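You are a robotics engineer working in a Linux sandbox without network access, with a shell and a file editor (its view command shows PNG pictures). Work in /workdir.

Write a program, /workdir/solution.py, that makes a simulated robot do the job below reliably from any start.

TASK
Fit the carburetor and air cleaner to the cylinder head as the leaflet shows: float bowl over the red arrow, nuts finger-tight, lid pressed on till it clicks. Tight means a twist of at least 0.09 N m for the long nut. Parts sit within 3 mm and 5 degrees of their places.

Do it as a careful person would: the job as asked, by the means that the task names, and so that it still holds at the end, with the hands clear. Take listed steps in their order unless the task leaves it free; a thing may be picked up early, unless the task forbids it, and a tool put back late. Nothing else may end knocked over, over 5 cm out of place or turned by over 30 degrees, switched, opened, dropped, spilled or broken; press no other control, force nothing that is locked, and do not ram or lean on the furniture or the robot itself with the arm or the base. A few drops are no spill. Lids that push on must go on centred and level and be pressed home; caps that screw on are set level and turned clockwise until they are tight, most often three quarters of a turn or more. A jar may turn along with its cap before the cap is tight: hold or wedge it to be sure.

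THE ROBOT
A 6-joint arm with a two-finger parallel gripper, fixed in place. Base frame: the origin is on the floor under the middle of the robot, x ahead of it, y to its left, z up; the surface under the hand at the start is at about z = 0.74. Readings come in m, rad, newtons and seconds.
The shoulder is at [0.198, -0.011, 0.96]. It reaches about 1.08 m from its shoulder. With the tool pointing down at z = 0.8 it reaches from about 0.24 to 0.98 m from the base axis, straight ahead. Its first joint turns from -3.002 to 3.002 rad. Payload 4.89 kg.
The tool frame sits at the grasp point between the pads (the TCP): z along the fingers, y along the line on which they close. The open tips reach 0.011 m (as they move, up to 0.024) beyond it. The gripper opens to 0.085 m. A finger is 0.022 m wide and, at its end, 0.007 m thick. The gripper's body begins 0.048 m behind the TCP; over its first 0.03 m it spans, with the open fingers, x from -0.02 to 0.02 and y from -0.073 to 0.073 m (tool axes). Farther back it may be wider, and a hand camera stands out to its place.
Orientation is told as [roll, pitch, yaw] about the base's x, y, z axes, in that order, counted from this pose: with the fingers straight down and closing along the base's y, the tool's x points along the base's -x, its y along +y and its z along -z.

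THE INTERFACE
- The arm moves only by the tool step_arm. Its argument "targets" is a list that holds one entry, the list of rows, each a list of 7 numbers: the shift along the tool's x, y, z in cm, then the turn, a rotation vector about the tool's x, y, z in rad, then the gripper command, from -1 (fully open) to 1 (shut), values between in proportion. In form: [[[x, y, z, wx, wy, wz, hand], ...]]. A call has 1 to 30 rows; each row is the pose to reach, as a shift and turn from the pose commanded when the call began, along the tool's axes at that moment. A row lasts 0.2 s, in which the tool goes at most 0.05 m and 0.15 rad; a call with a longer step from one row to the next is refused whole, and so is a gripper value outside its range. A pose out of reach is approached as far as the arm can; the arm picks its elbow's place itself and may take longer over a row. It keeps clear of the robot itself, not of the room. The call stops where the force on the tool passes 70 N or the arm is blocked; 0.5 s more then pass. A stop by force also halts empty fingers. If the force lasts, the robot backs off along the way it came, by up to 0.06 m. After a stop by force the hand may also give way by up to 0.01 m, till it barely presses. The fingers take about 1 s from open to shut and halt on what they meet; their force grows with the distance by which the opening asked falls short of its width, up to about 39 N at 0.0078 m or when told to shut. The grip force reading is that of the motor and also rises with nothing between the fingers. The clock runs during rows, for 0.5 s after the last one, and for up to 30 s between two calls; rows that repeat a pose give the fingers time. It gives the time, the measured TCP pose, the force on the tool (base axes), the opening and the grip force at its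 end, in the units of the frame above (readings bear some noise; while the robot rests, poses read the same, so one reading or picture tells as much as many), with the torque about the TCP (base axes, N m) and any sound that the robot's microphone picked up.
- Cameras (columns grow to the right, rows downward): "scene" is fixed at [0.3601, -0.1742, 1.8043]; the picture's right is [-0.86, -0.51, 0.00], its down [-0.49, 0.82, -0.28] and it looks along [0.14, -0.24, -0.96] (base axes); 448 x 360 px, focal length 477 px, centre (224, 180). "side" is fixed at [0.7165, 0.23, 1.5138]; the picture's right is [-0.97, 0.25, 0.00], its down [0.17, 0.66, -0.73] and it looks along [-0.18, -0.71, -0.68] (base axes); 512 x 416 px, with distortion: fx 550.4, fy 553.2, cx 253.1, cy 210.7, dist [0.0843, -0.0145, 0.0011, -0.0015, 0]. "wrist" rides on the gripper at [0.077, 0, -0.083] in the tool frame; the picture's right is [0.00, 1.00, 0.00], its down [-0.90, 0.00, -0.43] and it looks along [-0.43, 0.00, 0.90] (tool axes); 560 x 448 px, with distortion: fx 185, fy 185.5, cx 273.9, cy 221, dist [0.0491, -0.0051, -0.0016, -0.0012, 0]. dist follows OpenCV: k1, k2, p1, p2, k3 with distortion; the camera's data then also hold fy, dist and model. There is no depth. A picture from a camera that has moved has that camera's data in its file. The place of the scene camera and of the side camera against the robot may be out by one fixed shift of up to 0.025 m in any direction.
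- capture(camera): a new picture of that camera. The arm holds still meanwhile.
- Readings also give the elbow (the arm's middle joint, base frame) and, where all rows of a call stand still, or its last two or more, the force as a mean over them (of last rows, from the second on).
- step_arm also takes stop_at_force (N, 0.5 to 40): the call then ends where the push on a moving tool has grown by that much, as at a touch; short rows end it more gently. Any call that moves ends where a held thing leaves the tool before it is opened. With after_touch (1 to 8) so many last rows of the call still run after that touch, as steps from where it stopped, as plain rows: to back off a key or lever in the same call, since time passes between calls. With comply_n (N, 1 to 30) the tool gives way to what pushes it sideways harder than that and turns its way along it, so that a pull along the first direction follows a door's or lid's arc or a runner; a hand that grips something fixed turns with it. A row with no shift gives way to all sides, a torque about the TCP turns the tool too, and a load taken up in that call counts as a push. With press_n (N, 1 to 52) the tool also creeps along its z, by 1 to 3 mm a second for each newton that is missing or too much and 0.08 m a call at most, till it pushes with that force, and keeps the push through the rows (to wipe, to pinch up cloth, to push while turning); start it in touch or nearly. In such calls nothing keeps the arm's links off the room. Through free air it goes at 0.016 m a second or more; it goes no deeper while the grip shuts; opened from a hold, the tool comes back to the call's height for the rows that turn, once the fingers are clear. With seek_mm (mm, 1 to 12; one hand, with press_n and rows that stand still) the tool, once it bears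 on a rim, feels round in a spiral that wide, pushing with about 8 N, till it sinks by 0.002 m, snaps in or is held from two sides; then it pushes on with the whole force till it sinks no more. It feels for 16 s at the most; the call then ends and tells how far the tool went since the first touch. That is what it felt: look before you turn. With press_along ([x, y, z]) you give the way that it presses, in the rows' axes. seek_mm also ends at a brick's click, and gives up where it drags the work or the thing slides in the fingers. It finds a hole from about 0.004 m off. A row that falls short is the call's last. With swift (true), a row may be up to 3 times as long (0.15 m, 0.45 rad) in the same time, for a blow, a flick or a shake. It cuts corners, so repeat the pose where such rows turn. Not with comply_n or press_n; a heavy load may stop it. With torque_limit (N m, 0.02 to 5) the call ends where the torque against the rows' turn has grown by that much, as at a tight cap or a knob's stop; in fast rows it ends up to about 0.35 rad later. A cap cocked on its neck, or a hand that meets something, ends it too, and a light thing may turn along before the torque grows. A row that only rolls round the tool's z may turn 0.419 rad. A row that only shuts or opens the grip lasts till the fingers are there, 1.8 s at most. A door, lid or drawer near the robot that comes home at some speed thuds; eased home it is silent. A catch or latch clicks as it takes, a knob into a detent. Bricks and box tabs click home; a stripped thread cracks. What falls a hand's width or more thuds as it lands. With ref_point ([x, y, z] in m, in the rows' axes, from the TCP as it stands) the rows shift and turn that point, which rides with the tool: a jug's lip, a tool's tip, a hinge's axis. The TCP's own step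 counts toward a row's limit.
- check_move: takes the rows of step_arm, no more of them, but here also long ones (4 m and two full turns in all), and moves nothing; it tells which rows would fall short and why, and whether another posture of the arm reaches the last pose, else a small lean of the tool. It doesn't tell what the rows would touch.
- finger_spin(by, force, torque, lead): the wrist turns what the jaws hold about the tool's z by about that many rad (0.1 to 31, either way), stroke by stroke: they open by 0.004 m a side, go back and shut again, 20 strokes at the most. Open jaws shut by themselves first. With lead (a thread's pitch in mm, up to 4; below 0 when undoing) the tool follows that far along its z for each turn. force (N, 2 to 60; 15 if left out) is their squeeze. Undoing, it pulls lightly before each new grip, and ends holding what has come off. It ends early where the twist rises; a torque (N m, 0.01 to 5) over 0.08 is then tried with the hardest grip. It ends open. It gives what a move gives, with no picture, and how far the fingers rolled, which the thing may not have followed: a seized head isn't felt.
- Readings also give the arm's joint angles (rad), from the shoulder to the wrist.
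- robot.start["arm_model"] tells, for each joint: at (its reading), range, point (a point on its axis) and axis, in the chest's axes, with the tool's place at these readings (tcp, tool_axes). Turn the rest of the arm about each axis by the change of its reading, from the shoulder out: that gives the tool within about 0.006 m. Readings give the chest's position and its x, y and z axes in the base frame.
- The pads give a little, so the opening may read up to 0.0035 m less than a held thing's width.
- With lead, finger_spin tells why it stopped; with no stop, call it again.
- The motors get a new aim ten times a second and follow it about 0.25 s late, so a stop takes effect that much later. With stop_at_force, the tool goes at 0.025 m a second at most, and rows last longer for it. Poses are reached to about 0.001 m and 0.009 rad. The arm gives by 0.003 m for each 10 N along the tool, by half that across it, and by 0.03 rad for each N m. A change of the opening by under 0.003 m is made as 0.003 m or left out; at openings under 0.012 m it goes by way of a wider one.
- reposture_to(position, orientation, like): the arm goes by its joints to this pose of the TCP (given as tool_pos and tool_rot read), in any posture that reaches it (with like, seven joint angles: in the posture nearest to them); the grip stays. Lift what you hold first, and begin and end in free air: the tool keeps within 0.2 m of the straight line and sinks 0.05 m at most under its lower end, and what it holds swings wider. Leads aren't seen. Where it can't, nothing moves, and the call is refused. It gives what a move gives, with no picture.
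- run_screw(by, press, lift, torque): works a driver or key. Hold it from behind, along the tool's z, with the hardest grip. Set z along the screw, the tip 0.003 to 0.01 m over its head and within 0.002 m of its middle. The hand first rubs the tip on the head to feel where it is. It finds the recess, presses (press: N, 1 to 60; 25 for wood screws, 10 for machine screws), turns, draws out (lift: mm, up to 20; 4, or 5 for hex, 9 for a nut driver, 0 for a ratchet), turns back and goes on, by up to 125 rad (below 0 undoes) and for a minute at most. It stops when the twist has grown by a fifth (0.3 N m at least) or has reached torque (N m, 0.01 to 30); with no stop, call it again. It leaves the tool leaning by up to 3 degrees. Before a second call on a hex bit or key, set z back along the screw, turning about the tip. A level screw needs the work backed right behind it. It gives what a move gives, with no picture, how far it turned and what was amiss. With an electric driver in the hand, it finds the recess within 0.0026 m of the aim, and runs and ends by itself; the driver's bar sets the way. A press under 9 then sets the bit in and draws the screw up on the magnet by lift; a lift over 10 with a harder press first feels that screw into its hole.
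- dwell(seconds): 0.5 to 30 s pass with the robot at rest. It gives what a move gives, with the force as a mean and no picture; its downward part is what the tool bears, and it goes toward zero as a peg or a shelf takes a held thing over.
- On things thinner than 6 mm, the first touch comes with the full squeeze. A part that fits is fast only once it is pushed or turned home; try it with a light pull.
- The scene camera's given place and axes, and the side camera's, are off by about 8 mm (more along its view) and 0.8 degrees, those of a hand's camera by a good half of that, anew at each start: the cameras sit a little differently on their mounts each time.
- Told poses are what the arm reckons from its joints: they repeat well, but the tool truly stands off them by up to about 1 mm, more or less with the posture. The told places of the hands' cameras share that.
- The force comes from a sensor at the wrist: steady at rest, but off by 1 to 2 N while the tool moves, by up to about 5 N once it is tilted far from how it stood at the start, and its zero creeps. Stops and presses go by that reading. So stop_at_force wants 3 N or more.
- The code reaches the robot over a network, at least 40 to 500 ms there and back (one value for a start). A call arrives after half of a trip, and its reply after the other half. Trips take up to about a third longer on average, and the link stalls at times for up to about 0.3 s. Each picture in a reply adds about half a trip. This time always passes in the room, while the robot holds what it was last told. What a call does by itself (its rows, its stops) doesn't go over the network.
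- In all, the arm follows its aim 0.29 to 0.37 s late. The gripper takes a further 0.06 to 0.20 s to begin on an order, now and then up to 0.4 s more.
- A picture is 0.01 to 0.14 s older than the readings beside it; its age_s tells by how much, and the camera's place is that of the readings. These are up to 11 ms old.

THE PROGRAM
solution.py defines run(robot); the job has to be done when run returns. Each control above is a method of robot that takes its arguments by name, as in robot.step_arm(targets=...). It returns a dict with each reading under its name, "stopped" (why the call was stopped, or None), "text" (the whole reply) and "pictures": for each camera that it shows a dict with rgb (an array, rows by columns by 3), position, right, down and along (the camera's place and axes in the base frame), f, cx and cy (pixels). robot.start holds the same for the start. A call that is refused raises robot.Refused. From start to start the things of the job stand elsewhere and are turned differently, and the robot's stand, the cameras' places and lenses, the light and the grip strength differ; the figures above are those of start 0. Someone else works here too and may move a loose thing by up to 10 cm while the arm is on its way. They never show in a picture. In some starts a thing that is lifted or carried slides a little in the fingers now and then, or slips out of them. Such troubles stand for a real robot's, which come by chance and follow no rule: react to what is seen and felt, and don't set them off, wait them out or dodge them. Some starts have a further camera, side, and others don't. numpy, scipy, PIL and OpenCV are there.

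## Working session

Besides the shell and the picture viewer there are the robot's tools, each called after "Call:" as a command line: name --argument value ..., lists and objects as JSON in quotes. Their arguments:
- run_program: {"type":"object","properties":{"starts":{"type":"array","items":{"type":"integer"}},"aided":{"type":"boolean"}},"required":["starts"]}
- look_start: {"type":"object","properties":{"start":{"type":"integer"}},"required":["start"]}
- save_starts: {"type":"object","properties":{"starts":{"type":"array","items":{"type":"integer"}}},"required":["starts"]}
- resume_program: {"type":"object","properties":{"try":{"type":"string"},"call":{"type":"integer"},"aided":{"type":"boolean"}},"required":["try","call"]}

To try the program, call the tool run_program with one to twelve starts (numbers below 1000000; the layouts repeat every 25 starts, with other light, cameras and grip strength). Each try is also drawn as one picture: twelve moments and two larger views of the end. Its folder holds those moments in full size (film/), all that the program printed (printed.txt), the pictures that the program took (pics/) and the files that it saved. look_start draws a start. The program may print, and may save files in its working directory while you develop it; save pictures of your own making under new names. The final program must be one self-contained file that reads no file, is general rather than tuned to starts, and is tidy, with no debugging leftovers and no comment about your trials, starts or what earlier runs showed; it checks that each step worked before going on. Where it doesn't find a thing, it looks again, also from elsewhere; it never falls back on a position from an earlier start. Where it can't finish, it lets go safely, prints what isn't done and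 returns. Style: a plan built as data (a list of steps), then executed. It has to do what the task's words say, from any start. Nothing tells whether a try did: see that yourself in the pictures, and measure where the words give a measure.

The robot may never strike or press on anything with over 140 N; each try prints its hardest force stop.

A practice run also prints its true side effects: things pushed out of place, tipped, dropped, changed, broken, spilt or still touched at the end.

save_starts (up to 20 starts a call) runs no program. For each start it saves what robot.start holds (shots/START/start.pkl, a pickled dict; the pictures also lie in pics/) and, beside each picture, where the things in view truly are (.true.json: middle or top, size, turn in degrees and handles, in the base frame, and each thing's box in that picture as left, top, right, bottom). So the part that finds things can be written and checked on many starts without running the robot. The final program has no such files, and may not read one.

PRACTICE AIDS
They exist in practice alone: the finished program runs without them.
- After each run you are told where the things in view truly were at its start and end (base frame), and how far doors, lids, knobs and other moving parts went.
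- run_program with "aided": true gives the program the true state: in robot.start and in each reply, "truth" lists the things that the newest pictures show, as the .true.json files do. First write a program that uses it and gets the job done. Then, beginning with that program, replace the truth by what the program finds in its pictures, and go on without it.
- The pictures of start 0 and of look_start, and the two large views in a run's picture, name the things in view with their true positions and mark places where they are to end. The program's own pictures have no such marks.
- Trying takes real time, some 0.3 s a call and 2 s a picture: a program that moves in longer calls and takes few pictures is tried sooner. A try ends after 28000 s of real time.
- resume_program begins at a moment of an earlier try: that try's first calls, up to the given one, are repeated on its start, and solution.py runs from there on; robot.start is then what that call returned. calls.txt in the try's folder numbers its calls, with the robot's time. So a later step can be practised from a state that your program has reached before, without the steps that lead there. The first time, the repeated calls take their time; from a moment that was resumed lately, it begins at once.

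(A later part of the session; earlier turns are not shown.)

```bash
cd /workdir && sed -n 346,690p src/g_job.py; cat dev/dbg.py dev/build.sh dev/log.sh
```

```text
    def grasp_for(self, step, pose):
        """The best grasp on the step's part at this pose, or None."""
        floor = self.z + 0.0006
        for far in (False, True) if pose.tilt < 0.08 else ():
            grasp = self.choose(step, pose, grasps(step.model, floor - pose.p[2], far))
            if grasp:
                return grasp
        return self.choose(step, pose, rescues(step.model, pose, floor + 0.0006))

    def bare_places(self, step, near, margin):
        """Points of the bench with room for the step's part, the nearest first."""
        blocks, points = self.blocks(step), Sheet(self.middle, 0.5, 0.5, 0.02)
        points = points.point(points.cells, self.z).reshape(-1, 3)
        size = np.linalg.norm(step.model.points[:, :2], axis=1).max() + margin
        for point in points[np.argsort(np.linalg.norm(points - near, axis=1))]:
            if (0.4 < np.hypot(*(point - SHOULDER)[:2]) < 0.84 and self.among_parts(point, 0.03)
                    and all(piece.distance(point) > size for piece in blocks)):
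                disc = Sheet(point, size, size, 0.008)
                disc = disc.point(disc.cells, self.z).reshape(-1, 3)
                unknown = np.all([piece.distance(disc) > 0.025 for piece in self.first_blocks], 0)
                colours = colours_at(disc[unknown], self.overview, self.bench) if unknown.any() else disc[:0]
                if np.sum(np.any(np.abs(colours) > (0.55, 0.16, 0.16), 1)) < 0.03 * len(disc):
                    yield point

    def free_place(self, step, held):
        """A pose in which the held part can be set down, and from which it can be taken well."""
        model, here, blocks = step.model, self.hand.pose @ held, self.blocks(step)
        stands = [stand @ end for stand in self.stands.values() for end in (ORIGIN, HALF_TURN)
                  if model.rest and all(piece.distance(stand(UP * 0.001)) > 0.001 for piece in blocks)]
        rooms = [self.room(stand.shifted(UP * 0.003) @ held.inverse(), self.hold.grasp.opening, blocks) for stand in stands]
        if max(rooms, default=0) > 0:
            return stands[np.argmax(rooms)]
        options, turns = grasps(model, 0.0006, False), sorted(np.arange(-6, 6) * np.pi / 6, key=abs)
        for margin, dearest in ((0.02, 0.95 if model is NUT else 0.15), (0.005, np.inf), (-0.02, np.inf)):
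            points = list(self.bare_places(step, here.p, margin))
            for stance, point, turned in product(list(stances(model, held, self.hold.grasp.width))[:3], points, turns):
                level = Pose.flat(point, here.yaw + turned)
                if (all(piece.distance(level(model.points)).min() > 0.01 for piece in blocks)
                        and self.room(level @ stance @ held.inverse(), self.hold.grasp.opening, blocks) > 0.004):
                    grasp = self.choose(step, level, options, must_fit=True)
                    if grasp and grasp.cost < dearest:
                        return level @ stance
        raise Trouble("there is no free place to set it down")

    def way_out(self, step, top, opening):
        """A tool pose on the top of the step's part, and a motion along the bench that brings both into the open."""
        model, pose, blocks = step.model, self.places[step], self.blocks(step)
        points, options = pose(model.points) + UP * 0.004, grasps(model, 0.0006, False)
        tools = [tool for tool in fingertips_on(top + UP * 0.003, opening) if self.room(tool, opening, blocks) > 0.001]

        def gaps(motion):
            return np.array([piece.distance(motion(points)).min() for piece in blocks])

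        least = np.minimum(gaps(ORIGIN), 0.005) - 0.002
        goals = [point for point in self.bare_places(step, top, 0.025) if 0.025 < np.hypot(*(point - top)[:2]) < 0.2]
        for point, turned in product(goals, (0, 0.8, -0.8, 1.5)):
            motions = [Pose.flat(top + share * at_height(point - top, 0), share * turned) @ Pose.flat(-top, 0)
                       for share in np.linspace(0.1, 1, 10)]
            if all((gaps(motion) > least).all() for motion in motions):
                if self.choose(step, Pose.flat(point, pose.yaw + turned), options):
                    for tool in tools:
                        if all(reachable(motion @ tool) and clearance(motion @ tool, opening, blocks, self.z) > 0.001
                               for motion in motions):
                            return tool, motions[-1]
        raise Lost("it cannot be reached")

    # ---- handling

    def still_there(self, step, distance, angle):
        """Looks at the part from where the hand is, and tells whether it lies as it was noted."""
        before = self.places[step]
        seen = sighting(step.model, before, [self.hand.look()], self.bench, LYING if before.tilt < 0.08 else TUMBLED)
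        if seen.like > LIKE:
            self.places[step] = seen.pose
        return seen.like > LIKE / 2 and seen.pose.near(before, distance, angle)

    def drag(self, step):
        """Draws a part that cannot be gripped where it lies into the open, with the fingertips on its top."""
        hand, model, pose = self.hand, step.model, self.places[step]
        opening, top = 0.004 if model is NUT else 0.02, at_height(pose(model.centre), pose(model.corners)[:, 2].max())
        tool, motion = self.way_out(step, top, opening)
        self.travel(tool.shifted(UP * 0.015), opening)
        self.fallen.add(step)
        self.tried.clear()
        if not hand.move(tool, 0.003, touch=4):
            hand.creep(tool.shifted(UP * (self.z - top[2] - 0.005)))
        hand.follow([hand.aim.shifted(-UP * 0.002)] * 3)
        hand.move(motion @ hand.aim, 0.005, touch=15)
        self.places[step] = motion @ pose
        hand.rise(HOVER)

    def take(self, step, grasp):
        hand, model = self.hand, step.model
        approach = self.places[step].R @ grasp.approach
        self.travel((self.places[step] @ grasp.tool).shifted(approach * HOVER), grasp.opening)
        if not self.still_there(step, 0.006, 0.15):
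            raise Trouble("it is no longer where it was seen")
        tool = self.places[step] @ grasp.tool
        self.tried.append(tool)
        touched = hand.move(tool.shifted(approach * 0.006), 0.004, touch=5) or hand.creep(tool)
        if (touched and not hand.pose.near(tool, 0.0025, 0.05)) or not self.still_there(step, 0.003, 0.1):
            hand.move(tool.shifted(approach * HOVER), 0.012)
            raise Trouble("it is no longer where it was seen")
        if grasp.skims:
            hand.creep(tool.shifted(-UP * 0.005))
            hand.follow([hand.aim.shifted(-UP * 0.002)] * 3)
        hand.grip(grasp.width - model.squeeze)
        if not hand.gripping:
            hand.grip(grasp.opening)
            raise Trouble("the fingers missed it")
        self.tried.clear()
        if step in self.stands and step not in self.fallen:
            self.stands[step] = self.places[step]
        view, pads = hand.look(), Pose.flat(UP * (tip_reach(hand.opening) - 0.004), 0)
        edges = model.edges.narrowed(hand.opening / grasp.width) if model.soft else model.edges
        gripped = fit(edges, self.places[step], [view], GRIPPED)[0]
        held = grasp.tool.inverse().shifted(hand.pose.inverse()(gripped(grasp.tool.p)) * [1, 0, 1])
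        outline = traced(edges, hand.pose @ held, view, hand.pose @ pads)
        self.hold, hand.carrying = Hold(step, grasp, pads, pads.inverse() @ held, outline), True
        self.lift(HOVER)
        if grasp.fits:
            self.measure_hold()

    def lift(self, least):
        """Raises the held part; from the head, till it is clear of the studs."""
        step = self.hold.step
        points = (self.head.inverse() @ self.hand.pose @ self.hold.pose)(step.model.points)
        on_head = np.hypot(*points[:, :2].T).min() < 0.035
        self.hand.rise(max(least, on_head * (MM * self.clear_height(step) - points[:, 2].min())))

    def let_go(self):
        hand, hold = self.hand, self.hold
        self.places[hold.step] = hand.pose @ hold.pose
        self.hold, hand.carrying = None, False
        hand.grip(hold.grasp.width + 0.011)

    def set_down(self, step):
        """Puts the held part on a free place of the bench, as upright as the hand can."""
        hand, hold = self.hand, self.hold
        place = self.free_place(step, hold.pose)
        tool = place @ hold.pose.inverse()
        self.travel(tool.shifted(UP * HOVER))
        if not hand.move(tool.shifted(UP * 0.005), 0.003, touch=4):
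            hand.creep(tool.shifted(-UP * 0.001), touch=3)
        self.let_go()
        if place.tilt > 0.01:
            self.fallen.add(step)
            self.places[step] = Pose.flat(at_height(place(step.model.centre), self.z), place.yaw)
            hand.move(hand.aim.shifted(0.01 * UP - 0.025 * tool.R[:, 2]), 0.008)
        hand.rise(HOVER)

    def set_on(self, step):
        """Brings the held part over its place, feels it onto its guides, lowers it and lets go."""
        hand = self.hand
        choice = self.best_goal(step, self.hold.pose, self.hold.grasp.opening)
        if choice is None:
            raise Trouble("it sits badly in the fingers")
        goal, clear = choice[1], self.clear_height(step)
        self.travel(self.tool_at(step, goal, clear))
        goal = self.feel_past(step, goal, step.entry, clear, FEELING)
        if step.seat < SHOULDER_Z - 6:
            goal = self.feel_past(step, goal, SHOULDER_Z, SHOULDER_Z + 6, 0.7 * FEELING)
        self.lower(step, goal)
        self.let_go()
        hand.rise(max(0.03, self.head.p[2] + MM * (clear + 30) - hand.pose.p[2]))

    def tool_at(self, step, goal, z):
        """The tool's pose that has the held part over its goal, with the underside at height z (mm)."""
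        return goal.shifted(UP * MM * (z - step.seat)) @ self.hold.pose.inverse()

    def feel_past(self, step, goal, z, retreat, offsets):
        """Feels the held part down past an edge at height z (mm).  Gives the goal, as far aside as that took."""
        hand = self.hand
        for attempt, aside in enumerate(offsets @ self.head.R.T):
            shifted = goal.shifted(aside)
            if attempt:
                hand.move(Pose(at_height(hand.aim.p, self.tool_at(step, goal, retreat).p[2]), hand.aim.R), 0.005)
            if attempt or z == step.entry:
                if self.room_to_set(step, goal, self.measure_hold(), self.hold.grasp.opening, self.blocks(step)) < -0.002:
                    raise Trouble("it sits badly in the fingers")
            above = self.tool_at(step, shifted, min(z + 7, retreat - 2))
            hand.move(above.shifted(UP * max(0, hand.aim.p[2] - above.p[2])), touch=8)
            touched = hand.move(above, 0.002, touch=4) or hand.creep(self.tool_at(step, shifted, z - 5))
            if not touched or hand.pose.p[2] < self.tool_at(step, goal, step.seat + 1.5).p[2]:
                return shifted
        raise Trouble("it does not go on")

    def lower(self, step, goal):
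        """Slides the held part down its guides, and eases it sideways where it catches."""
        hand = self.hand
        for aside in 0.7 * FEELING @ self.head.R.T:
            end = self.release_pose(step, goal.shifted(aside), self.hold.pose)
            height = hand.aim.p[2] - end.p[2]
            hand.move(end.shifted(UP * height), 0.002, touch=8)
            if height < 0.006 or not hand.move(end.shifted(UP * 0.004), 0.002, touch=5):
                hand.creep(end)
            held = self.measure_hold() if step.on_base else self.hold.pose      # a long part tips on the lip unfelt
            if hand.pose.p[2] < self.release_pose(step, goal, held).p[2] + 0.002:
                return
            hand.rise(0.003)

    def on_stack(self, step):
        """Whether the step's part was last seen, or let go, over its place."""
        if step not in self.places:
            return False
        offset = self.places[step](step.model.centre) - self.seat(step).p
        return np.hypot(*offset[:2]) < 0.03 and offset[2] > -0.02

    def seated(self, step, z):
        """Looks whether the part is in its place with its underside at height z (mm), and notes its pose."""
        model, released = step.model, self.places[step]
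        expected = min(self.goals(step), key=lambda goal: goal.gap_to(released)[1]).shifted(UP * MM * (z - step.seat))
        self.places[step] = expected
        edges = model.edges.above(12) if model is FILTER else model.edges       # the lip of the base hides the filter's foot
        offsets, upright = (NUT_MISFITS, NUT_LYING) if model is NUT else (MISFITS, ORIGIN)
        offsets = offsets + [expected.inverse() @ released] + list(() if model is NUT else model.alikes)
        top, found = at_height(expected.p, expected(model.points)[:, 2].max()), None
        for swings in ((-0.9, 0.9), (1.5, 0, -1.5)):
            views = [self.view(top, 0.15, swing, 0.4) for swing in swings]
            pose, share = best_fit(edges, expected, offsets, views, STACKED, 0.06)
            if share * np.sqrt(colour_match(model, pose, views, self.bench)) < LIKE:
                continue
            self.places[step] = found = pose
            error = (expected @ upright).inverse() @ pose @ upright
            straight = error.tilt < 0.15 if model is NUT else error.tilt < 0.05 and abs(error.yaw) < 0.07
            if straight and np.hypot(*error.p[:2]) < 0.002 and abs(error.p[2]) < 0.0022:
                if model is NUT:
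                    self.base = fit(BASE.edges, self.base or self.seat(BASE_STEP), views, LEVEL)[0]
                return True
        self.places[step] = found or Pose.flat(at_height(expected.p, self.z), 0)
        self.fallen.add(step)
        return False

    def tighten(self, step):
        hand = self.hand
        nut = self.places[step] @ NUT_LYING
        ahead = bearing(nut.p - SHOULDER)
        tool = Pose(self.seat(step)(UP * (0.008 + tip_reach(0.012))), tool_axes(ahead + wrap(nut.yaw - ahead, np.pi / 3)))
        self.travel(tool.shifted(UP * 0.025), 0.024)
        hand.move(tool.shifted(UP * 0.008), 0.004, touch=5)
        hand.creep(tool)
        for _ in range(6):
            hand.order("finger_spin", by=31, torque=NUT_TORQUE, lead=1.0)
            hand.asked = hand.opening
            if "twist" in hand.reply["text"]:
                break
        else:
            raise Trouble("it does not get tight")
        hand.grip(0.024)
        hand.rise(0.035)

    def press(self, step):
        hand = self.hand
        top = self.places[step](UP * step.model.points[:, 2].max())
        tool = Pose(top + UP * tip_reach(0.03), tool_axes(self.head.yaw + np.pi / 2))
        self.travel(tool.shifted(UP * 0.02), 0.03)
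        hand.move(tool.shifted(-UP * 0.008), 0.001, touch=4)
        for force in (20, 35, 50, 52):
            hand.follow([hand.aim] * 10, press_n=force)
            if "heard" in hand.reply["text"]:
                break
        else:
            hand.rise(0.04)
            raise Trouble("it does not click")
        hand.rise(0.04)

    def recover(self, step, trouble):
        """Gets the hand empty and clear after a trouble."""
        print(f"{step.model.name}: {trouble}")
        hand = self.hand
        for _ in range(3):
            with suppress(Trouble):
                if self.hold:
                    self.fallen.add(step)
                    hand.grip(hand.asked)
                if self.hold and hand.gripping:
                    self.lift(0.015)
                    self.set_down(step)
        with suppress(Trouble):
            if self.hold and hand.gripping:
                hand.move(Pose(at_height(hand.aim.p, self.z), hand.aim.R), 0.002, touch=4)
        if self.hold:
            self.let_go()
            if not self.on_stack(step):
                self.places[step] = Pose.flat(at_height(self.places[step](step.model.centre), self.z), 0)
        with suppress(Trouble):
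            hand.rise(0.03)

    def finish(self, step):
        """Tightens or presses a part that is set on.  Tells whether it then is home."""
        for _ in range(3):
            try:
                getattr(self, step.finish)(step)
                if self.seated(step, FLOOR_Z):
                    return True
            except Trouble as trouble:
                self.recover(step, trouble)
            if not self.on_stack(step):
                return False
        raise Lost("it does not go home")

    def advance(self, step):
        """Takes the step's part and sets it on; or, where that cannot be done at once, brings it to a better place."""
        if not self.on_stack(step):
            self.find(step)
        grasp = self.grasp_for(step, self.places[step])
        if grasp is None or len(self.tried) > 2:
            self.drag(step)
        else:
            self.take(step, grasp)
            (self.set_on if grasp.fits else self.set_down)(step)

    def carry_out(self, step):
        """Works on a step till its part is seen in its place."""
        losses = 0
        for _ in range(TRIES):
            try:
                if not (self.on_stack(step) and self.seated(step, step.seat)):
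                    self.advance(step)
                elif not step.finish or self.finish(step):
                    return
            except Trouble as trouble:
                self.recover(step, trouble)
                losses += isinstance(trouble, Lost)
            if losses > 1:
                break
        raise Trouble(f"the {step.model.name} could not be fitted")

    def run(self):
        self.survey()
        for step in PLAN:
            self.carry_out(step)
            self.done.append(step)
            print(f"{step.model.name}: fitted")


def run(robot):
    job = Job(robot)
    try:
        job.run()
    except Trouble as trouble:
        print(f"Stopped: {trouble}.  Not done: {', '.join(step.model.name for step in PLAN if step not in job.done)}.")


# ---- dev logging
import pickle,time as _t
np.set_printoptions(precision=3,suppress=True,linewidth=200,legacy='1.25')
_L=open('dbg.txt','w'); _S={'n':0,'job':None,'pics':[],'truth':[],'holds':{}}
def dbg(*a): print(f"[{_S['job'].hand.reply['time_s']:.0f}s p{_S['n']}]",*a,file=_L,flush=True)
def mm(p): return '('+' '.join(f'{x*1000:.1f}' for x in p)+')'
def pp(p): return 'None' if p is None else mm(p.p)+' rv('+' '.join(f'{x:.3f}' for x in turn_of(p.R))+')'
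def _wrap(cls,name,after):
    f=getattr(cls,name) if cls else globals()[name]
    def g(*a,**k):
        try: r=f(*a,**k)
        except Trouble as e:
            if not getattr(e,'told',0): dbg('!! TROUBLE',name,e); e.told=1
            raise
        after(r,*a,**k); return r
    setattr(cls,name,g) if cls else globals().__setitem__(name,g)
class _Rob:
    def __init__(s,r): s.r=r
    def __getattr__(s,k): return getattr(s.r,k)
    def capture(s,**k):
        r=s.r.capture(**k); _S['truth']=r.get('truth') or []; return r
def _init(r,j,robot): _S['job']=j; j.hand.robot=_Rob(robot)
_wrap(Job,'__init__',_init)
def _true(name,near):
    c=[t for t in _S['truth'] if t['name']==name]
    return min(c,key=lambda t:np.linalg.norm(np.array(t['centre'])-near)) if c else None
def _tr(name,near):
    t=_true(name,near); return '' if not t else f"TRUE ({' '.join(f'{x*1000:.0f}' for x in t['centre'])}) y{t['yaw']:.0f} t{t['tilt']}"
def _look(v,h):
    _S['n']+=1; j=_S['job']
    _S['pics'].append((h.pose.p,h.pose.R,h.opening,_S['truth']))
    pickle.dump(dict(pics=_S['pics'],fix=h.fix,z=j.z,bench=j.bench,head=j.head and (j.head.p,j.head.R),holds=_S['holds']),open('dbg.pkl','wb'))
_wrap(Hand,'look',_look)
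def _note(r,h,reply):
    if _S['job'] and (reply.get('stopped') or 'heard' in reply['text'] or 'rolled' in reply['text']):
        hd=_S['job'].hold; j=_S['job']
        at=mm((j.head.inverse()@h.pose@hd.pose@(NUT_LYING if hd.step.model is NUT else Pose.flat((0,0,0),0))).p) if hd else mm(h.pose.p)
        dbg('    reply:',(reply.get('stopped') or '').replace('the force on the tool changed by as much','touch')[:44],reply.get('heard',''),reply.get('fingers rolled',''),at,reply['contact_force'],h.opening)
_wrap(Hand,'note',_note)
_wrap(Hand,'grip',lambda r,h,o:dbg('   grip',round(o,4),'->',h.opening,h.reply['finger_force'],h.reply['contact_force']))
def _keep(name):
    def f(r,*a,**k): _S[name]=r
    _wrap(None,name,f)
_keep('sighting'); _keep('best_fit')
_fit=fit
def fit(*a,**k):
    r=_fit(*a,**k); _S.setdefault('fits',[]).append(r[1]); return r
_wrap(Job,'still_there',lambda r,j,s,*a:dbg('   there' if r else '   NOT THERE',pp(_S['sighting'].pose),f"{_S['sighting'].like:.2f}",'' if r else _tr(s.model.name,j.places[s].p)))
_wrap(Job,'survey',lambda r,j:dbg('SURVEY',j.hand.fix*1000,f'{j.z:.4f}',pp(j.head),f"{_S['sighting'].like:.2f}",len(j.fixed),'missing',[s.model.name for s in PLAN if s not in j.places]))
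_wrap(Job,'way_out',lambda r,j,s,*a:dbg('  way out',pp(r[0]),pp(r[1])))
_wrap(Job,'drag',lambda r,j,s:dbg('  dragged',pp(j.places[s]),mm(j.hand.pose.p)))
_wrap(Job,'grasp_for',lambda r,j,s,p:dbg('  NO GRASP') if r is None else dbg('  choose',(r.fits,round(r.cost,2),round(r.width,4),'lean',round(lean_of(j.places[s]@r.tool),2)),*([] if j.places[s].tilt<.08 else ['RESCUE',mm(r.tool.p),'slope',round((j.places[s]@r.tool).R[2,1],2)])))
_wrap(Job,'free_place',lambda r,j,s,h:dbg('  free place',pp(r)))
_mh=Job.measure_hold
def _measure(j):
    _S['fits']=[]
    try: return _mh(j)
    finally:
        h=j.hold; t=_true(h.step.model.name,j.hand.pose.p); d=h.pads.shifted(-UP*(tip_reach(h.grasp.width)-.004))
        _S['holds'][_S['n']]=(h.step.model.name,h.pose.p,h.pose.R)
        dbg('   hold',mm(d.p[[0,2]]),f"{turn_of(d.R)[1]:.3f} share {_S['fits'][0]:.2f} {max(_S['fits']):.2f} n={len(h.outline.point)}"+(f" TWIST {np.degrees(turn_of(d.R)).round(1)}" if np.abs(turn_of(d.R)[[0,2]]).max()>.02 else ""),
            '' if not t else f"TRUE {mm((j.hand.pose@h.pose).inverse()(np.array(t['centre'])))} tilt {t['tilt']}")
Job.measure_hold=_measure
def _rel(j,s): return pp(j.head.inverse()@j.places[s]@(NUT_LYING if s.model is NUT else Pose.flat((0,0,0),0)))
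_wrap(Job,'seated',lambda r,j,s,*a:dbg('  SEATED' if r else '  NOT SEATED',s.model.name,_rel(j,s),f"{_S['best_fit'][1]:.2f}",_tr(s.model.name,j.places[s].p)))
_lg=Job.let_go
def _let(j):
    s=j.hold.step; _lg(j); dbg('  let go',_rel(j,s),'base',j.base and mm((j.head.inverse()@j.base).p))
Job.let_go=_let
for _n in ('take','set_on','set_down','find','travel','tighten','press','carry_out','finish','look_round','look_at'): _wrap(Job,_n,lambda *a,**k:None)
_cr=Hand.creep
def _creep(h,goal,*a,**k):
    _S['forces']=[h.force[2]]; r=_cr(h,goal,*a,**k); f=_S.pop('forces'); j=_S['job']; hd=j.hold
    at=mm((j.head.inverse()@h.pose@hd.pose@(NUT_LYING if hd.step.model is NUT else ORIGIN)).p) if hd else mm(h.pose.p-goal.p)
    dbg('    creep','TOUCH' if r else 'free',at,' '.join(f'{x-f[0]:.1f}' for x in f[1:])); return r
Hand.creep=_creep
_wrap(Hand,'move',lambda r,h,*a,**k:_S.get('forces',[]).append(h.force[2]))
_mv=Hand.move
def _move(h,goal,*a,**k):
    try: return _mv(h,goal,*a,**k)
    except Trouble as e:
        if 'short' in str(e):
            dbg('   short: at',pp(h.pose),'goal',pp(goal),'gap',h.pose.gap_to(goal),'q',h.reply['joint angles'],'post',posture(goal)[:2],np.linalg.norm(posture(goal)[2][2]-SHOULDER))
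            st=h.pose.inverse()@goal
            dbg('   ',h.robot.check_move(targets=[[[*map(float,100*st.p),*map(float,turn_of(st.R)),-1.0]]])['text'][:400])
        raise
Hand.move=_move
_sp=Job.sight
_sg=sighting
def sighting(*a):
    s=_sg(*a); _S.setdefault('all',[]).append(s); return s
def eul(p): return '['+' '.join(f'{x:.0f}' for x in np.degrees(Rotation.from_matrix(p.R).as_euler('xyz')))+']'
def _sight(j,step,v,*a,**k):
    _S['all']=[]; t=_t.process_time(); R=_sp(j,step,v,*a,**k); r=R[0]; m=step.model
    o=max((e for e in _S['all'] if not any(e.pose.near(r.pose@q,.2,.5) for q in [ORIGIN,HALF_TURN][:1+m.symmetric])),key=lambda e:e.weight,default=None)
    if j.area is not None or r.like<0.4: dbg('spot',m.name,len(v),'FALLEN'*(step in j.fallen),mm(r.pose.p),eul(r.pose),f'{r.like:.2f} w{r.weight:.1f}',f'/{o.weight:.1f}' if o else '',f'{_t.process_time()-t:.0f}s',_tr(m.name,r.pose.p))
    return R
Job.sight=_sight
_rc=Job.recover
def _recover(j,s,t):
    dbg('  recover',s.model.name,'held' if j.hold else '',mm(j.hand.pose.p)); _rc(j,s,t)
Job.recover=_recover
_run=run
def run(robot):
    import traceback
    try: _run(robot)
    except Exception as e: dbg('CRASH',traceback.format_exc()); print('CRASH',repr(e))
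#!/bin/bash
cd /workdir; if [ "$1" = final ]; then cat src/[a-z]_*.py > solution.py; else cat src/[a-z]_*.py dev/dbg.py "$@" > solution.py; fi; python3 -m py_compile solution.py && wc -l solution.py
#!/bin/bash
# short digest of a run: dev/log.sh 024_start0
for d in "$@"; do echo "== $d"; grep -v "creep free\|there (\|reply:   [0-9]\|   grip\|^.*spot .* [123]  (.*\] 0\.[5-9]" /workdir/runs/$d/dbg.txt | awk '
/   hold/ { if (match($0,/hold \(([-0-9.]+) ([-0-9.]+)\) ([-0-9.]+) share ([0-9.]+)/,m)) { if (m[1]*m[1]+m[2]*m[2]<0.5 && m[3]*m[3]<0.0004 && m[4]>0.55 && !/TWIST/) next } }
/  SEATED|let go|choose \(True, 0\.[0-9]*, [0-9.]*, .lean., 0\.[0-5]|rose to the torque/ { next }
{ print }' | cut -c1-165; done
```

```bash
cd /workdir && dev/build.sh && ls -la runs | tail -5
```

```text
1955 solution.py
drwxr-xr-x   4 agent agent 4096 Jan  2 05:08 053_start1
drwxr-xr-x   4 agent agent 4096 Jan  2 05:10 053_start2
drwxr-xr-x   4 agent agent 4096 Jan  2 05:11 053_start22
drwxr-xr-x   4 agent agent 4096 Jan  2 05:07 053_start23
drwxr-xr-x   4 agent agent 4096 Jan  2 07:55 053_start24
```

Call:
run_program --starts '[4]' --aided true

```text
start 4: the program ran to its end; ended at 1329 s after 573 calls; force stops 0; side effects: none; picture: runs/054_start4/film.png
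truly, at the start (base frame, m): port gasket middle [0.57, 0.306, 0.755], turned -109.0 degrees; insulator block middle [0.705, 0.428, 0.747], turned 104.0 degrees; carburetor gasket middle [0.632, 0.285, 0.755], turned -109.0 degrees; carburetor middle [0.847, 0.477, 0.766], turned 62.0 degrees; spacer plate middle [0.693, 0.264, 0.756], turned -109.0 degrees; air cleaner base middle [0.529, 0.048, 0.746], turned -157.0 degrees; pleated filter middle [0.871, -0.347, 0.754], turned 22.0 degrees; foam pad middle [0.573, -0.27, 0.744], turned -157.0 degrees; long nut middle [0.791, 0.1, 0.747], turned 102.0 degrees; long nut middle [0.735, -0.05, 0.747], turned 58.0 degrees; air cleaner lid middle [0.792, -0.165, 0.761], turned -96.0 degrees
truly, at the end (base frame, m): port gasket middle [0.665, 0.15, 0.805], turned -90.0 degrees; insulator block middle [0.677, 0.15, 0.812], turned -90.0 degrees; carburetor gasket middle [0.665, 0.149, 0.82], turned -90.0 degrees; carburetor middle [0.652, 0.146, 0.847], turned -90.0 degrees; spacer plate middle [0.666, 0.149, 0.875], turned -90.0 degrees; air cleaner base middle [0.665, 0.15, 0.883], turned -90.0 degrees; pleated filter middle [0.664, 0.149, 0.895], turned 90.0 degrees; foam pad middle [0.665, 0.149, 0.913], turned -90.0 degrees; long nut middle [0.665, 0.128, 0.89], turned 140.0 degrees; long nut middle [0.665, 0.171, 0.89], turned 110.0 degrees; air cleaner lid middle [0.665, 0.15, 0.902], turned 90.0 degrees; gasket stand middle [0.63, 0.285, 0.747], turned -109.0 degrees; carburetor leaflet middle [0.98, 0.135, 0.873], turned -82.0 degrees
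port gasket: fitted
insulator block: fitted
carburetor gasket: fitted
carburetor: fitted
spacer plate: fitted
air cleaner base: fitted
long nut: fitted
long nut: fitted
pleated filter: fitted
foam pad: fitted
air cleaner lid: fitted
```

```bash
cd /workdir && dev/log.sh 053_start24 | head -120; cat dev/rv.py
```

```text
== 053_start24
[79s p12] SURVEY [ 2.124 -0.344 -3.188  7.361 10.069 -3.416] 0.7401 (566.6 0.2 739.7) rv(0.003 -0.001 -1.570) 0.76 12 missing []
[558s p65]   choose (True, 1.12, 0.0138, 'lean', 0.39)
[610s p70]     reply: stopped in row 2: touch as was asked; the co   (-21.6 0.2 149.0) [2.5, -5.5, -0.7] 0.0141
[610s p70]     creep TOUCH (-21.6 0.2 149.0) -0.2 0.3 0.0 0.4 0.0
[622s p71]     reply: stopped in row 2: touch as was asked; the co   (-21.8 0.1 151.3) [2.3, -5.1, -0.6] 0.0141
[622s p71]     creep TOUCH (-21.8 0.1 151.3) 0.2 0.6 0.3 0.3
[624s p72]    hold (2.3 2.7) -0.004 share 0.35 0.70 n=90 TRUE (2.0 1.1 7.9) tilt 0
[634s p72]     creep TOUCH (-20.4 0.0 149.6) 0.8 0.7 0.6 0.8 2.8
[637s p73]    hold (2.6 8.9) -0.001 share 0.22 0.54 n=90 TRUE (2.6 1.3 12.7) tilt 6
[645s p73]     reply: stopped in row 2: touch as was asked; the co   (-22.4 0.2 156.5) [2.4, -4.9, 0.0] 0.0126
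[645s p73]     creep TOUCH (-22.4 0.2 156.5) -0.6 0.0
[646s p74]    hold (2.5 9.0) -0.360 share 0.37 0.54 n=90 TRUE (1.3 0.9 14.2) tilt 6
[658s p74]     creep TOUCH (-21.6 1.1 149.9) 0.0 0.3 0.2 1.0 2.3
[660s p75]    hold (3.0 9.3) -0.361 share 0.39 0.39 n=90 TRUE (0.5 1.6 12.9) tilt 26
[673s p75]     reply: stopped in row 2: touch as was asked; the co   (-21.7 -1.1 148.4) [2.1, -3.3, -0.4] 0.0126
[673s p75]     creep TOUCH (-21.7 -1.1 148.4) 0.4 0.1 0.1 0.4 0.2 0.2
[703s p80]   NOT SEATED long nut (-14.8 8.6 7.4) rv(0.002 2.275 -2.165) 0.31 TRUE (564 39 890) y120 t0
[716s p83] spot long nut 3 FALLEN (735.5 144.1 756.9) [9 5 173] 0.46 w10.1 /11.5 40s TRUE (564 39 890) y120 t0
[775s p86] spot long nut 3 FALLEN (816.3 71.5 743.1) [26 5 -87] 0.50 w11.2 /11.7 37s TRUE (564 39 890) y120 t0
[881s p103] spot long nut 3 FALLEN (548.7 580.2 742.4) [16 20 78] 0.46 w10.4 /10.8 27s TRUE (564 39 890) y120 t0
[938s p106] spot long nut 3 FALLEN (542.8 586.3 749.3) [2 48 115] 0.40 w9.0 /8.5 36s TRUE (564 39 890) y120 t0
[997s p109] spot long nut 3 FALLEN (663.6 -591.4 747.8) [11 31 -175] 0.36 w8.1 /8.3 28s TRUE (735 -525 747) y-74 t93
[1054s p112] spot long nut 3 FALLEN (737.1 -525.2 740.4) [-4 3 107] 0.71 w15.9 /15.5 31s TRUE (735 -525 747) y-74 t93
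[1054s p112]   choose (False, 2.02, 0.0182, 'lean', 0.0)
[1105s p115]   free place (688.9 -515.6 740.7) rv(0.000 0.000 1.854)
[1146s p118] spot long nut 3 FALLEN (686.4 -517.4 742.9) [16 2 107] 0.60 w13.6 /13.3 33s TRUE (688 -516 747) y-74 t93
[1206s p121] spot long nut 3 FALLEN (687.9 -515.8 740.5) [6 -3 107] 0.63 w13.9 /13.9 31s TRUE (688 -516 747) y-74 t93
[1268s p126]    hold (-9.0 9.1) 0.001 share 0.43 0.67 n=85 TRUE (5.0 0.6 17.8) tilt 0
[1272s p126]     reply: stopped in row 4: touch as was asked; the co   (-22.2 0.4 165.3) [3.0, -4.7, -0.5] 0.0141
[1274s p127]    hold (-9.2 9.1) -0.001 share 0.56 0.64 n=85 TRUE (4.9 0.5 17.7) tilt 0
[1278s p127]     reply: stopped in row 3: touch as was asked; the co   (-22.5 0.5 164.7) [2.9, -4.7, 1.9] 0.0141
[1280s p128]    hold (-9.6 9.0) -0.001 share 0.65 0.71 n=85 TRUE (6.1 0.4 18.1) tilt 0
[1283s p128]     reply: stopped in row 3: touch as was asked; the co   (-21.2 0.6 164.8) [3.3, -5.0, 2.2] 0.0141
[1285s p129]    hold (-10.1 8.9) -0.003 share 0.56 0.65 n=85 TRUE (5.4 1.0 18.4) tilt 1
[1289s p129]     reply: stopped in row 3: touch as was asked; the co   (-22.8 -0.3 164.6) [3.2, -4.9, 2.0] 0.0141
[1290s p130]    hold (-9.5 9.4) -0.007 share 0.66 0.70 n=85 TRUE (4.9 0.7 17.7) tilt 1
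[1294s p130]     reply: stopped in row 3: touch as was asked; the co   (-21.7 0.6 164.0) [2.6, -5.1, 2.2] 0.0141
[1296s p131]    hold (-8.8 10.0) -0.006 share 0.68 0.68 n=85 TRUE (4.0 0.8 19.1) tilt 1
[1299s p131]     reply: stopped in row 3: touch as was asked; the co   (-22.1 -0.7 163.1) [2.5, -4.7, 1.8] 0.0141
[1301s p132]    hold (-8.8 10.1) -0.005 share 0.62 0.62 n=85 TRUE (3.3 0.7 18.9) tilt 1
[1304s p132]     reply: stopped in row 3: touch as was asked; the co   (-20.4 0.8 163.4) [2.7, -4.9, 0.5] 0.0141
[1306s p133]    hold (-8.8 10.2) -0.004 share 0.62 0.63 n=85 TRUE (3.5 1.2 18.5) tilt 1
[1310s p133]     reply: stopped in row 3: touch as was asked; the co   (-22.1 -0.3 163.3) [2.6, -5.4, 2.2] 0.0141
[1311s p134]    hold (-9.1 10.2) -0.003 share 0.60 0.60 n=85 TRUE (3.8 0.9 18.6) tilt 1
[1315s p134]     reply: stopped in row 3: touch as was asked; the co   (-20.2 -0.9 163.6) [2.4, -5.4, 1.1] 0.0141
[1317s p135]    hold (-9.2 10.3) -0.002 share 0.62 0.62 n=85 TRUE (3.7 1.3 18.5) tilt 1
[1320s p135]     reply: stopped in row 3: touch as was asked; the co   (-22.9 1.1 163.7) [2.8, -5.0, 1.4] 0.0141
[1322s p136]    hold (-9.2 10.4) -0.002 share 0.64 0.64 n=85 TRUE (3.9 1.8 19.1) tilt 1
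[1325s p136]     reply: stopped in row 3: touch as was asked; the co   (-19.3 0.3 163.7) [2.3, -4.5, 1.7] 0.0141
[1327s p137]    hold (-9.2 10.5) -0.002 share 0.54 0.56 n=85 TRUE (3.6 1.1 19.3) tilt 1
[1331s p137]     reply: stopped in row 3: touch as was asked; the co   (-23.6 -0.0 163.4) [2.6, -4.6, 1.4] 0.0141
[1333s p138]    hold (-9.3 10.6) -0.004 share 0.64 0.64 n=85 TRUE (3.6 1.1 19.4) tilt 1
[1336s p138]     reply: stopped in row 3: touch as was asked; the co   (-21.4 1.7 163.5) [2.4, -4.7, 1.6] 0.0141
[1338s p139]    hold (-9.3 10.7) -0.004 share 0.69 0.69 n=85 TRUE (3.6 1.5 19.6) tilt 1
[1341s p139]     reply: stopped in row 3: touch as was asked; the co   (-21.4 -1.7 163.6) [2.3, -5.0, 1.1] 0.0141
[1341s p139] !! TROUBLE set_on it does not go on
[1341s p139]   recover long nut held (564.2 56.4 914.8)
[1346s p139]   free place (668.9 24.4 740.7) rv(-0.000 -0.000 -2.071)
[1398s p142] spot long nut 3 FALLEN (671.0 23.6 740.6) [4 -5 -119] 0.63 w14.0 /12.8 51s TRUE (670 24 747) y61 t93
[1460s p145] spot long nut 3 FALLEN (676.0 21.8 743.3) [62 -4 -117] 0.54 w11.8 /11.3 33s TRUE (670 24 747) y61 t93
[1557s p162] spot long nut 3 FALLEN (670.9 23.5 740.7) [4 -6 -120] 0.62 w13.8 /12.0 32s TRUE (670 24 747) y61 t93
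[1619s p165] spot long nut 3 FALLEN (665.8 27.8 743.8) [-64 -4 -122] 0.53 w11.8 /11.2 32s TRUE (670 24 747) y61 t93
[1673s p168] spot long nut 3 FALLEN (548.5 581.7 739.8) [-6 -4 -126] 0.45 w10.1 /11.0 27s TRUE (564 39 890) y121 t0
[1728s p171] spot long nut 3 FALLEN (535.1 585.7 749.2) [-42 81 1] 0.41 w9.2 /8.5 39s TRUE (564 39 890) y121 t0
[1788s p174] spot long nut 3 FALLEN (688.1 -592.1 741.1) [-4 8 0] 0.38 w8.5 /8.5 29s TRUE (670 24 747) y61 t93
[1846s p177] spot long nut 3 FALLEN (691.6 -583.6 743.8) [13 5 1] 0.32 w7.1 /8.1 38s TRUE (670 24 747) y61 t93
[1902s p180] spot long nut 3 FALLEN (929.4 352.7 740.5) [-28 4 -106] 0.55 w12.0 /11.6 27s TRUE (670 24 747) y61 t93
[1951s p183] spot long nut 3 FALLEN (936.6 406.3 739.7) [3 -1 33] 0.38 w8.4 /9.1 37s TRUE (670 24 747) y61 t93
[2053s p200] spot long nut 3 FALLEN (671.2 23.2 741.1) [6 -6 -119] 0.61 w13.6 /12.6 30s TRUE (670 24 747) y61 t93
[2113s p203] spot long nut 3 FALLEN (670.4 25.0 740.0) [-5 -2 -120] 0.55 w12.1 /11.6 31s TRUE (670 24 747) y61 t93
[2150s p203]     reply: stopped in row 6: the force on the tool pass   (992.2 266.3 842.6) [-3.8, -0.2, 0.3] 0.0855
[2150s p203] !! TROUBLE move the arm met something
[2175s p206] spot long nut 3 FALLEN (548.6 583.2 740.4) [-11 -7 -127] 0.48 w10.6 /10.3 23s TRUE (564 39 890) y121 t0
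[2227s p209] spot long nut 3 FALLEN (540.4 595.3 743.9) [-29 -17 -123] 0.36 w8.0 /7.8 36s TRUE (564 39 890) y121 t0
[2281s p212] spot long nut 3 FALLEN (538.2 597.1 750.5) [81 -54 58] 0.53 w11.8 /10.9 27s TRUE (564 39 890) y121 t0
[2337s p215] spot long nut 3 FALLEN (537.1 601.4 740.4) [6 -5 179] 0.34 w7.6 /7.3 34s TRUE (564 39 890) y121 t0
[2412s p220]     reply: stopped in row 2: touch as was asked; the co   (-21.7 0.0 147.9) [2.2, -4.8, 0.0] 0.0141
[2412s p220]     creep TOUCH (-21.7 0.0 147.9) 1.6 0.4 0.1 0.1 0.2 0.2
[2414s p220]     creep TOUCH (-21.7 -0.1 147.9) 3.3
[2439s p222]     reply: stopped in row 2: touch as was asked; the co   (566.2 21.4 922.6) [0.5, 0.3, 1.2] 0.0237
[2439s p222]     creep TOUCH (0.2 -0.1 3.6) 0.1 0.3 0.8
[2652s p227] spot long nut 3  (652.3 -572.5 740.1) [0 0 176] 0.24 w5.4 /5.2 6s TRUE (565 22 890) y78 t0
[2682s p230] spot long nut 3 FALLEN (573.5 -583.7 737.3) [-2 5 -180] 0.40 w9.0 /9.4 34s TRUE (565 22 890) y78 t0
[2741s p233] spot long nut 3 FALLEN (507.8 -607.8 744.0) [5 -21 -90] 0.48 w10.7 /9.8 35s TRUE (565 22 890) y78 t0
[2839s p250] spot long nut 3 FALLEN (542.6 584.3 747.1) [-35 -27 -65] 0.52 w10.8 /10.9 26s TRUE (560 47 890) y119 t0
[2894s p253] spot long nut 3 FALLEN (536.5 588.4 750.2) [29 47 64] 0.40 w8.8 /7.9 35s TRUE (560 47 890) y119 t0
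[2953s p256] spot long nut 3 FALLEN (668.8 -589.3 746.9) [-9 31 174] 0.41 w9.2 /9.1 26s TRUE (565 22 890) y78 t0
[3008s p259] spot long nut 3 FALLEN (707.5 -584.5 742.6) [11 -25 6] 0.31 w7.1 /7.2 34s TRUE (565 22 890) y78 t0
[3059s p262] spot long nut 3 FALLEN (862.8 -572.7 745.5) [-7 -7 7] 0.30 w6.6 /6.6 27s TRUE (565 22 890) y78 t0
[3108s p265] spot long nut 3 FALLEN (777.8 -572.5 745.4) [-8 13 -8] 0.37 w8.3 /8.2 31s TRUE (565 22 890) y78 t0
[3147s p265]     reply: stopped in row 7: the force on the tool pass   (989.0 344.6 830.3) [-3.4, -0.2, 0.2] 0.0851
[3147s p265] !! TROUBLE move the arm met something
[3208s p279]     reply: stopped in row 6: the force on the tool pass   (996.2 263.7 839.3) [-5.1, -1.9, 2.8] 0.0858
[3208s p279] !! TROUBLE move the arm met something
[3233s p282] spot long nut 3 FALLEN (549.8 582.5 738.9) [-1 -2 -124] 0.47 w10.4 /10.5 27s TRUE (560 47 890) y119 t0
[3289s p285] spot long nut 3 FALLEN (534.5 586.6 748.7) [-15 78 18] 0.41 w9.2 /7.7 30s TRUE (560 47 890) y119 t0
[3343s p288] spot long nut 3 FALLEN (540.5 595.6 739.2) [-6 4 -28] 0.49 w10.9 /10.9 28s TRUE (560 47 890) y119 t0
[3400s p291] spot long nut 3 FALLEN (542.9 595.3 745.3) [-31 -27 -166] 0.34 w7.5 /7.5 33s TRUE (560 47 890) y119 t0
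[3444s p292]     reply: stopped in row 2: the force on the tool pass   (969.3 374.4 864.5) [-1.5, 0.8, 2.0] 0.0847
[3444s p292] !! TROUBLE move the arm met something
[3444s p292]   choose (False, 2.19, 0.014, 'lean', 0.08) RESCUE (5.9 -0.0 22.2) slope 0.08
[3474s p294] !! TROUBLE take the fingers missed it
[3474s p294]   recover long nut  (505.4 -604.9 766.8)
[3499s p297] spot long nut 3 FALLEN (354.6 -605.5 741.5) [49 -2 -82] 0.58 w13.2 /12.7 36s TRUE (565 22 890) y78 t0
[3558s p300] spot long nut 3 FALLEN (332.4 -609.4 739.3) [4 -6 92] 0.33 w7.2 /7.8 34s TRUE (565 22 890) y78 t0
[3657s p317] spot long nut 3 FALLEN (550.7 590.8 738.7) [-13 -4 -75] 0.47 w10.3 /11.7 29s TRUE (560 47 890) y119 t0
[3715s p320] spot long nut 3 FALLEN (538.3 601.2 739.5) [-5 4 12] 0.35 w7.8 /7.3 37s TRUE (560 47 890) y119 t0
[3775s p323] spot long nut 3 FALLEN (686.1 -592.2 741.9) [7 11 -178] 0.40 w8.9 /8.8 28s TRUE (565 22 890) y78 t0
[3832s p326] spot long nut 3 FALLEN (689.7 -584.8 740.3) [11 -8 5] 0.34 w7.6 /7.7 36s TRUE (565 22 890) y78 t0
[3875s p326]     reply: stopped in row 3: the force on the tool pass   (1002.5 366.8 825.0) [-10.1, -3.5, 2.1] 0.0847
[3875s p326] !! TROUBLE move the arm met something
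[3880s p326] !! TROUBLE move the arm fell short of a pose
[3880s p326]    short: at (1001.0 367.8 857.6) rv(0.120 2.556 -0.042) goal (1002.5 366.8 860.0) rv(0.135 2.548 -0.041) gap (0.003025159708397205, 0.01440337229080766
[3880s p326]     every row is in reach
[3943s p340]     reply: stopped in row 6: the force on the tool pass   (991.5 268.2 841.5) [-3.3, -0.4, -0.5] 0.0855
[3943s p340] !! TROUBLE move the arm met something
[3969s p343] spot long nut 3 FALLEN (550.4 578.9 741.5) [1 -5 -127] 0.43 w9.6 /10.6 22s TRUE (560 47 890) y119 t0
[4019s p346] spot long nut 3 FALLEN (537.3 588.0 749.5) [47 50 93] 0.43 w9.5 /8.3 34s TRUE (560 47 890) y119 t0
[4056s p349] spot long nut 3 FALLEN (943.6 419.6 740.0) [-5 5 -146] 0.58 w12.8 /14.1 26s TRUE (560 47 890) y119 t0
# helpers to look at a debug run
exec(open('/workdir/dev/lib.py').read())
class Run:
    def __init__(s,d):
        if not os.path.isdir(str(d)): d=glob.glob(f'/workdir/runs/{int(d):03d}_*')[0]
        s.d=d; s.D=pickle.load(open(d+'/dbg.pkl','rb')); s.files=sorted(glob.glob(d+'/pics/*_wrist.png'),key=lambda f:int(os.path.basename(f).split('_')[0]))
        s.files=s.files[len(s.files)-len(s.D['pics']):]
        s.fix,s.z,s.bench=s.D['fix'],s.D['z'],s.D['bench']; s.head=s.D['head'] and Pose(*s.D['head'])
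    def view(s,n):
        p,R,o=s.D['pics'][n-1][:3]; pic=loadpic(s.files[n-1])
        if s.d.split('/')[-1]<'019':
            p0,R0=s.D['pics'][28][:2]; t=View(pic).told@(Pose(p0,R0).inverse()@View(loadpic(s.files[28])).told).inverse(); p,R=t.p,t.R
        return View(pic,s.fix,Pose(p,R),o)
def crop(v,centre,half=60,scale=4,things=()):
    c=v.project(np.array(centre)); x0,y0=int(c[0])-half,int(c[1])-half
    im=cv2.warpAffine(v.rgb,np.float32([[scale,0,-x0*scale+(scale-1)/2],[0,scale,-y0*scale+(scale-1)/2]]),(int(2*half*scale),)*2,flags=cv2.INTER_CUBIC)
    for m,pose,col in things:
        pts=m.edges.seen_from(pose.inverse()(v.camera.p))[0]
        for u in v.project(pose(pts)):
            cv2.circle(im,(int((u[0]-x0+.5)*scale),int((u[1]-y0+.5)*scale)),1,col,-1)
    return im
def P(p,rv): return Pose(np.array(p)*MM,turn(rv))
class FakeRobot:
    def __init__(s,start): s.start=start
class Replay:
    """runs Job.survey on the stored pictures of a run"""
    def __new__(c,r,start=0):
        j=Job(FakeRobot(pickle.load(open(f'/workdir/shots/{start%25}/start.pkl','rb')))); n=[0]
        def look():
            n[0]+=1; v=r.view(n[0]); v.correct(j.hand.fix); j.hand.pose=v.tool; return v
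        j.hand.look=look; j.travel=lambda *a,**k:None; j.n=n
        return j
```

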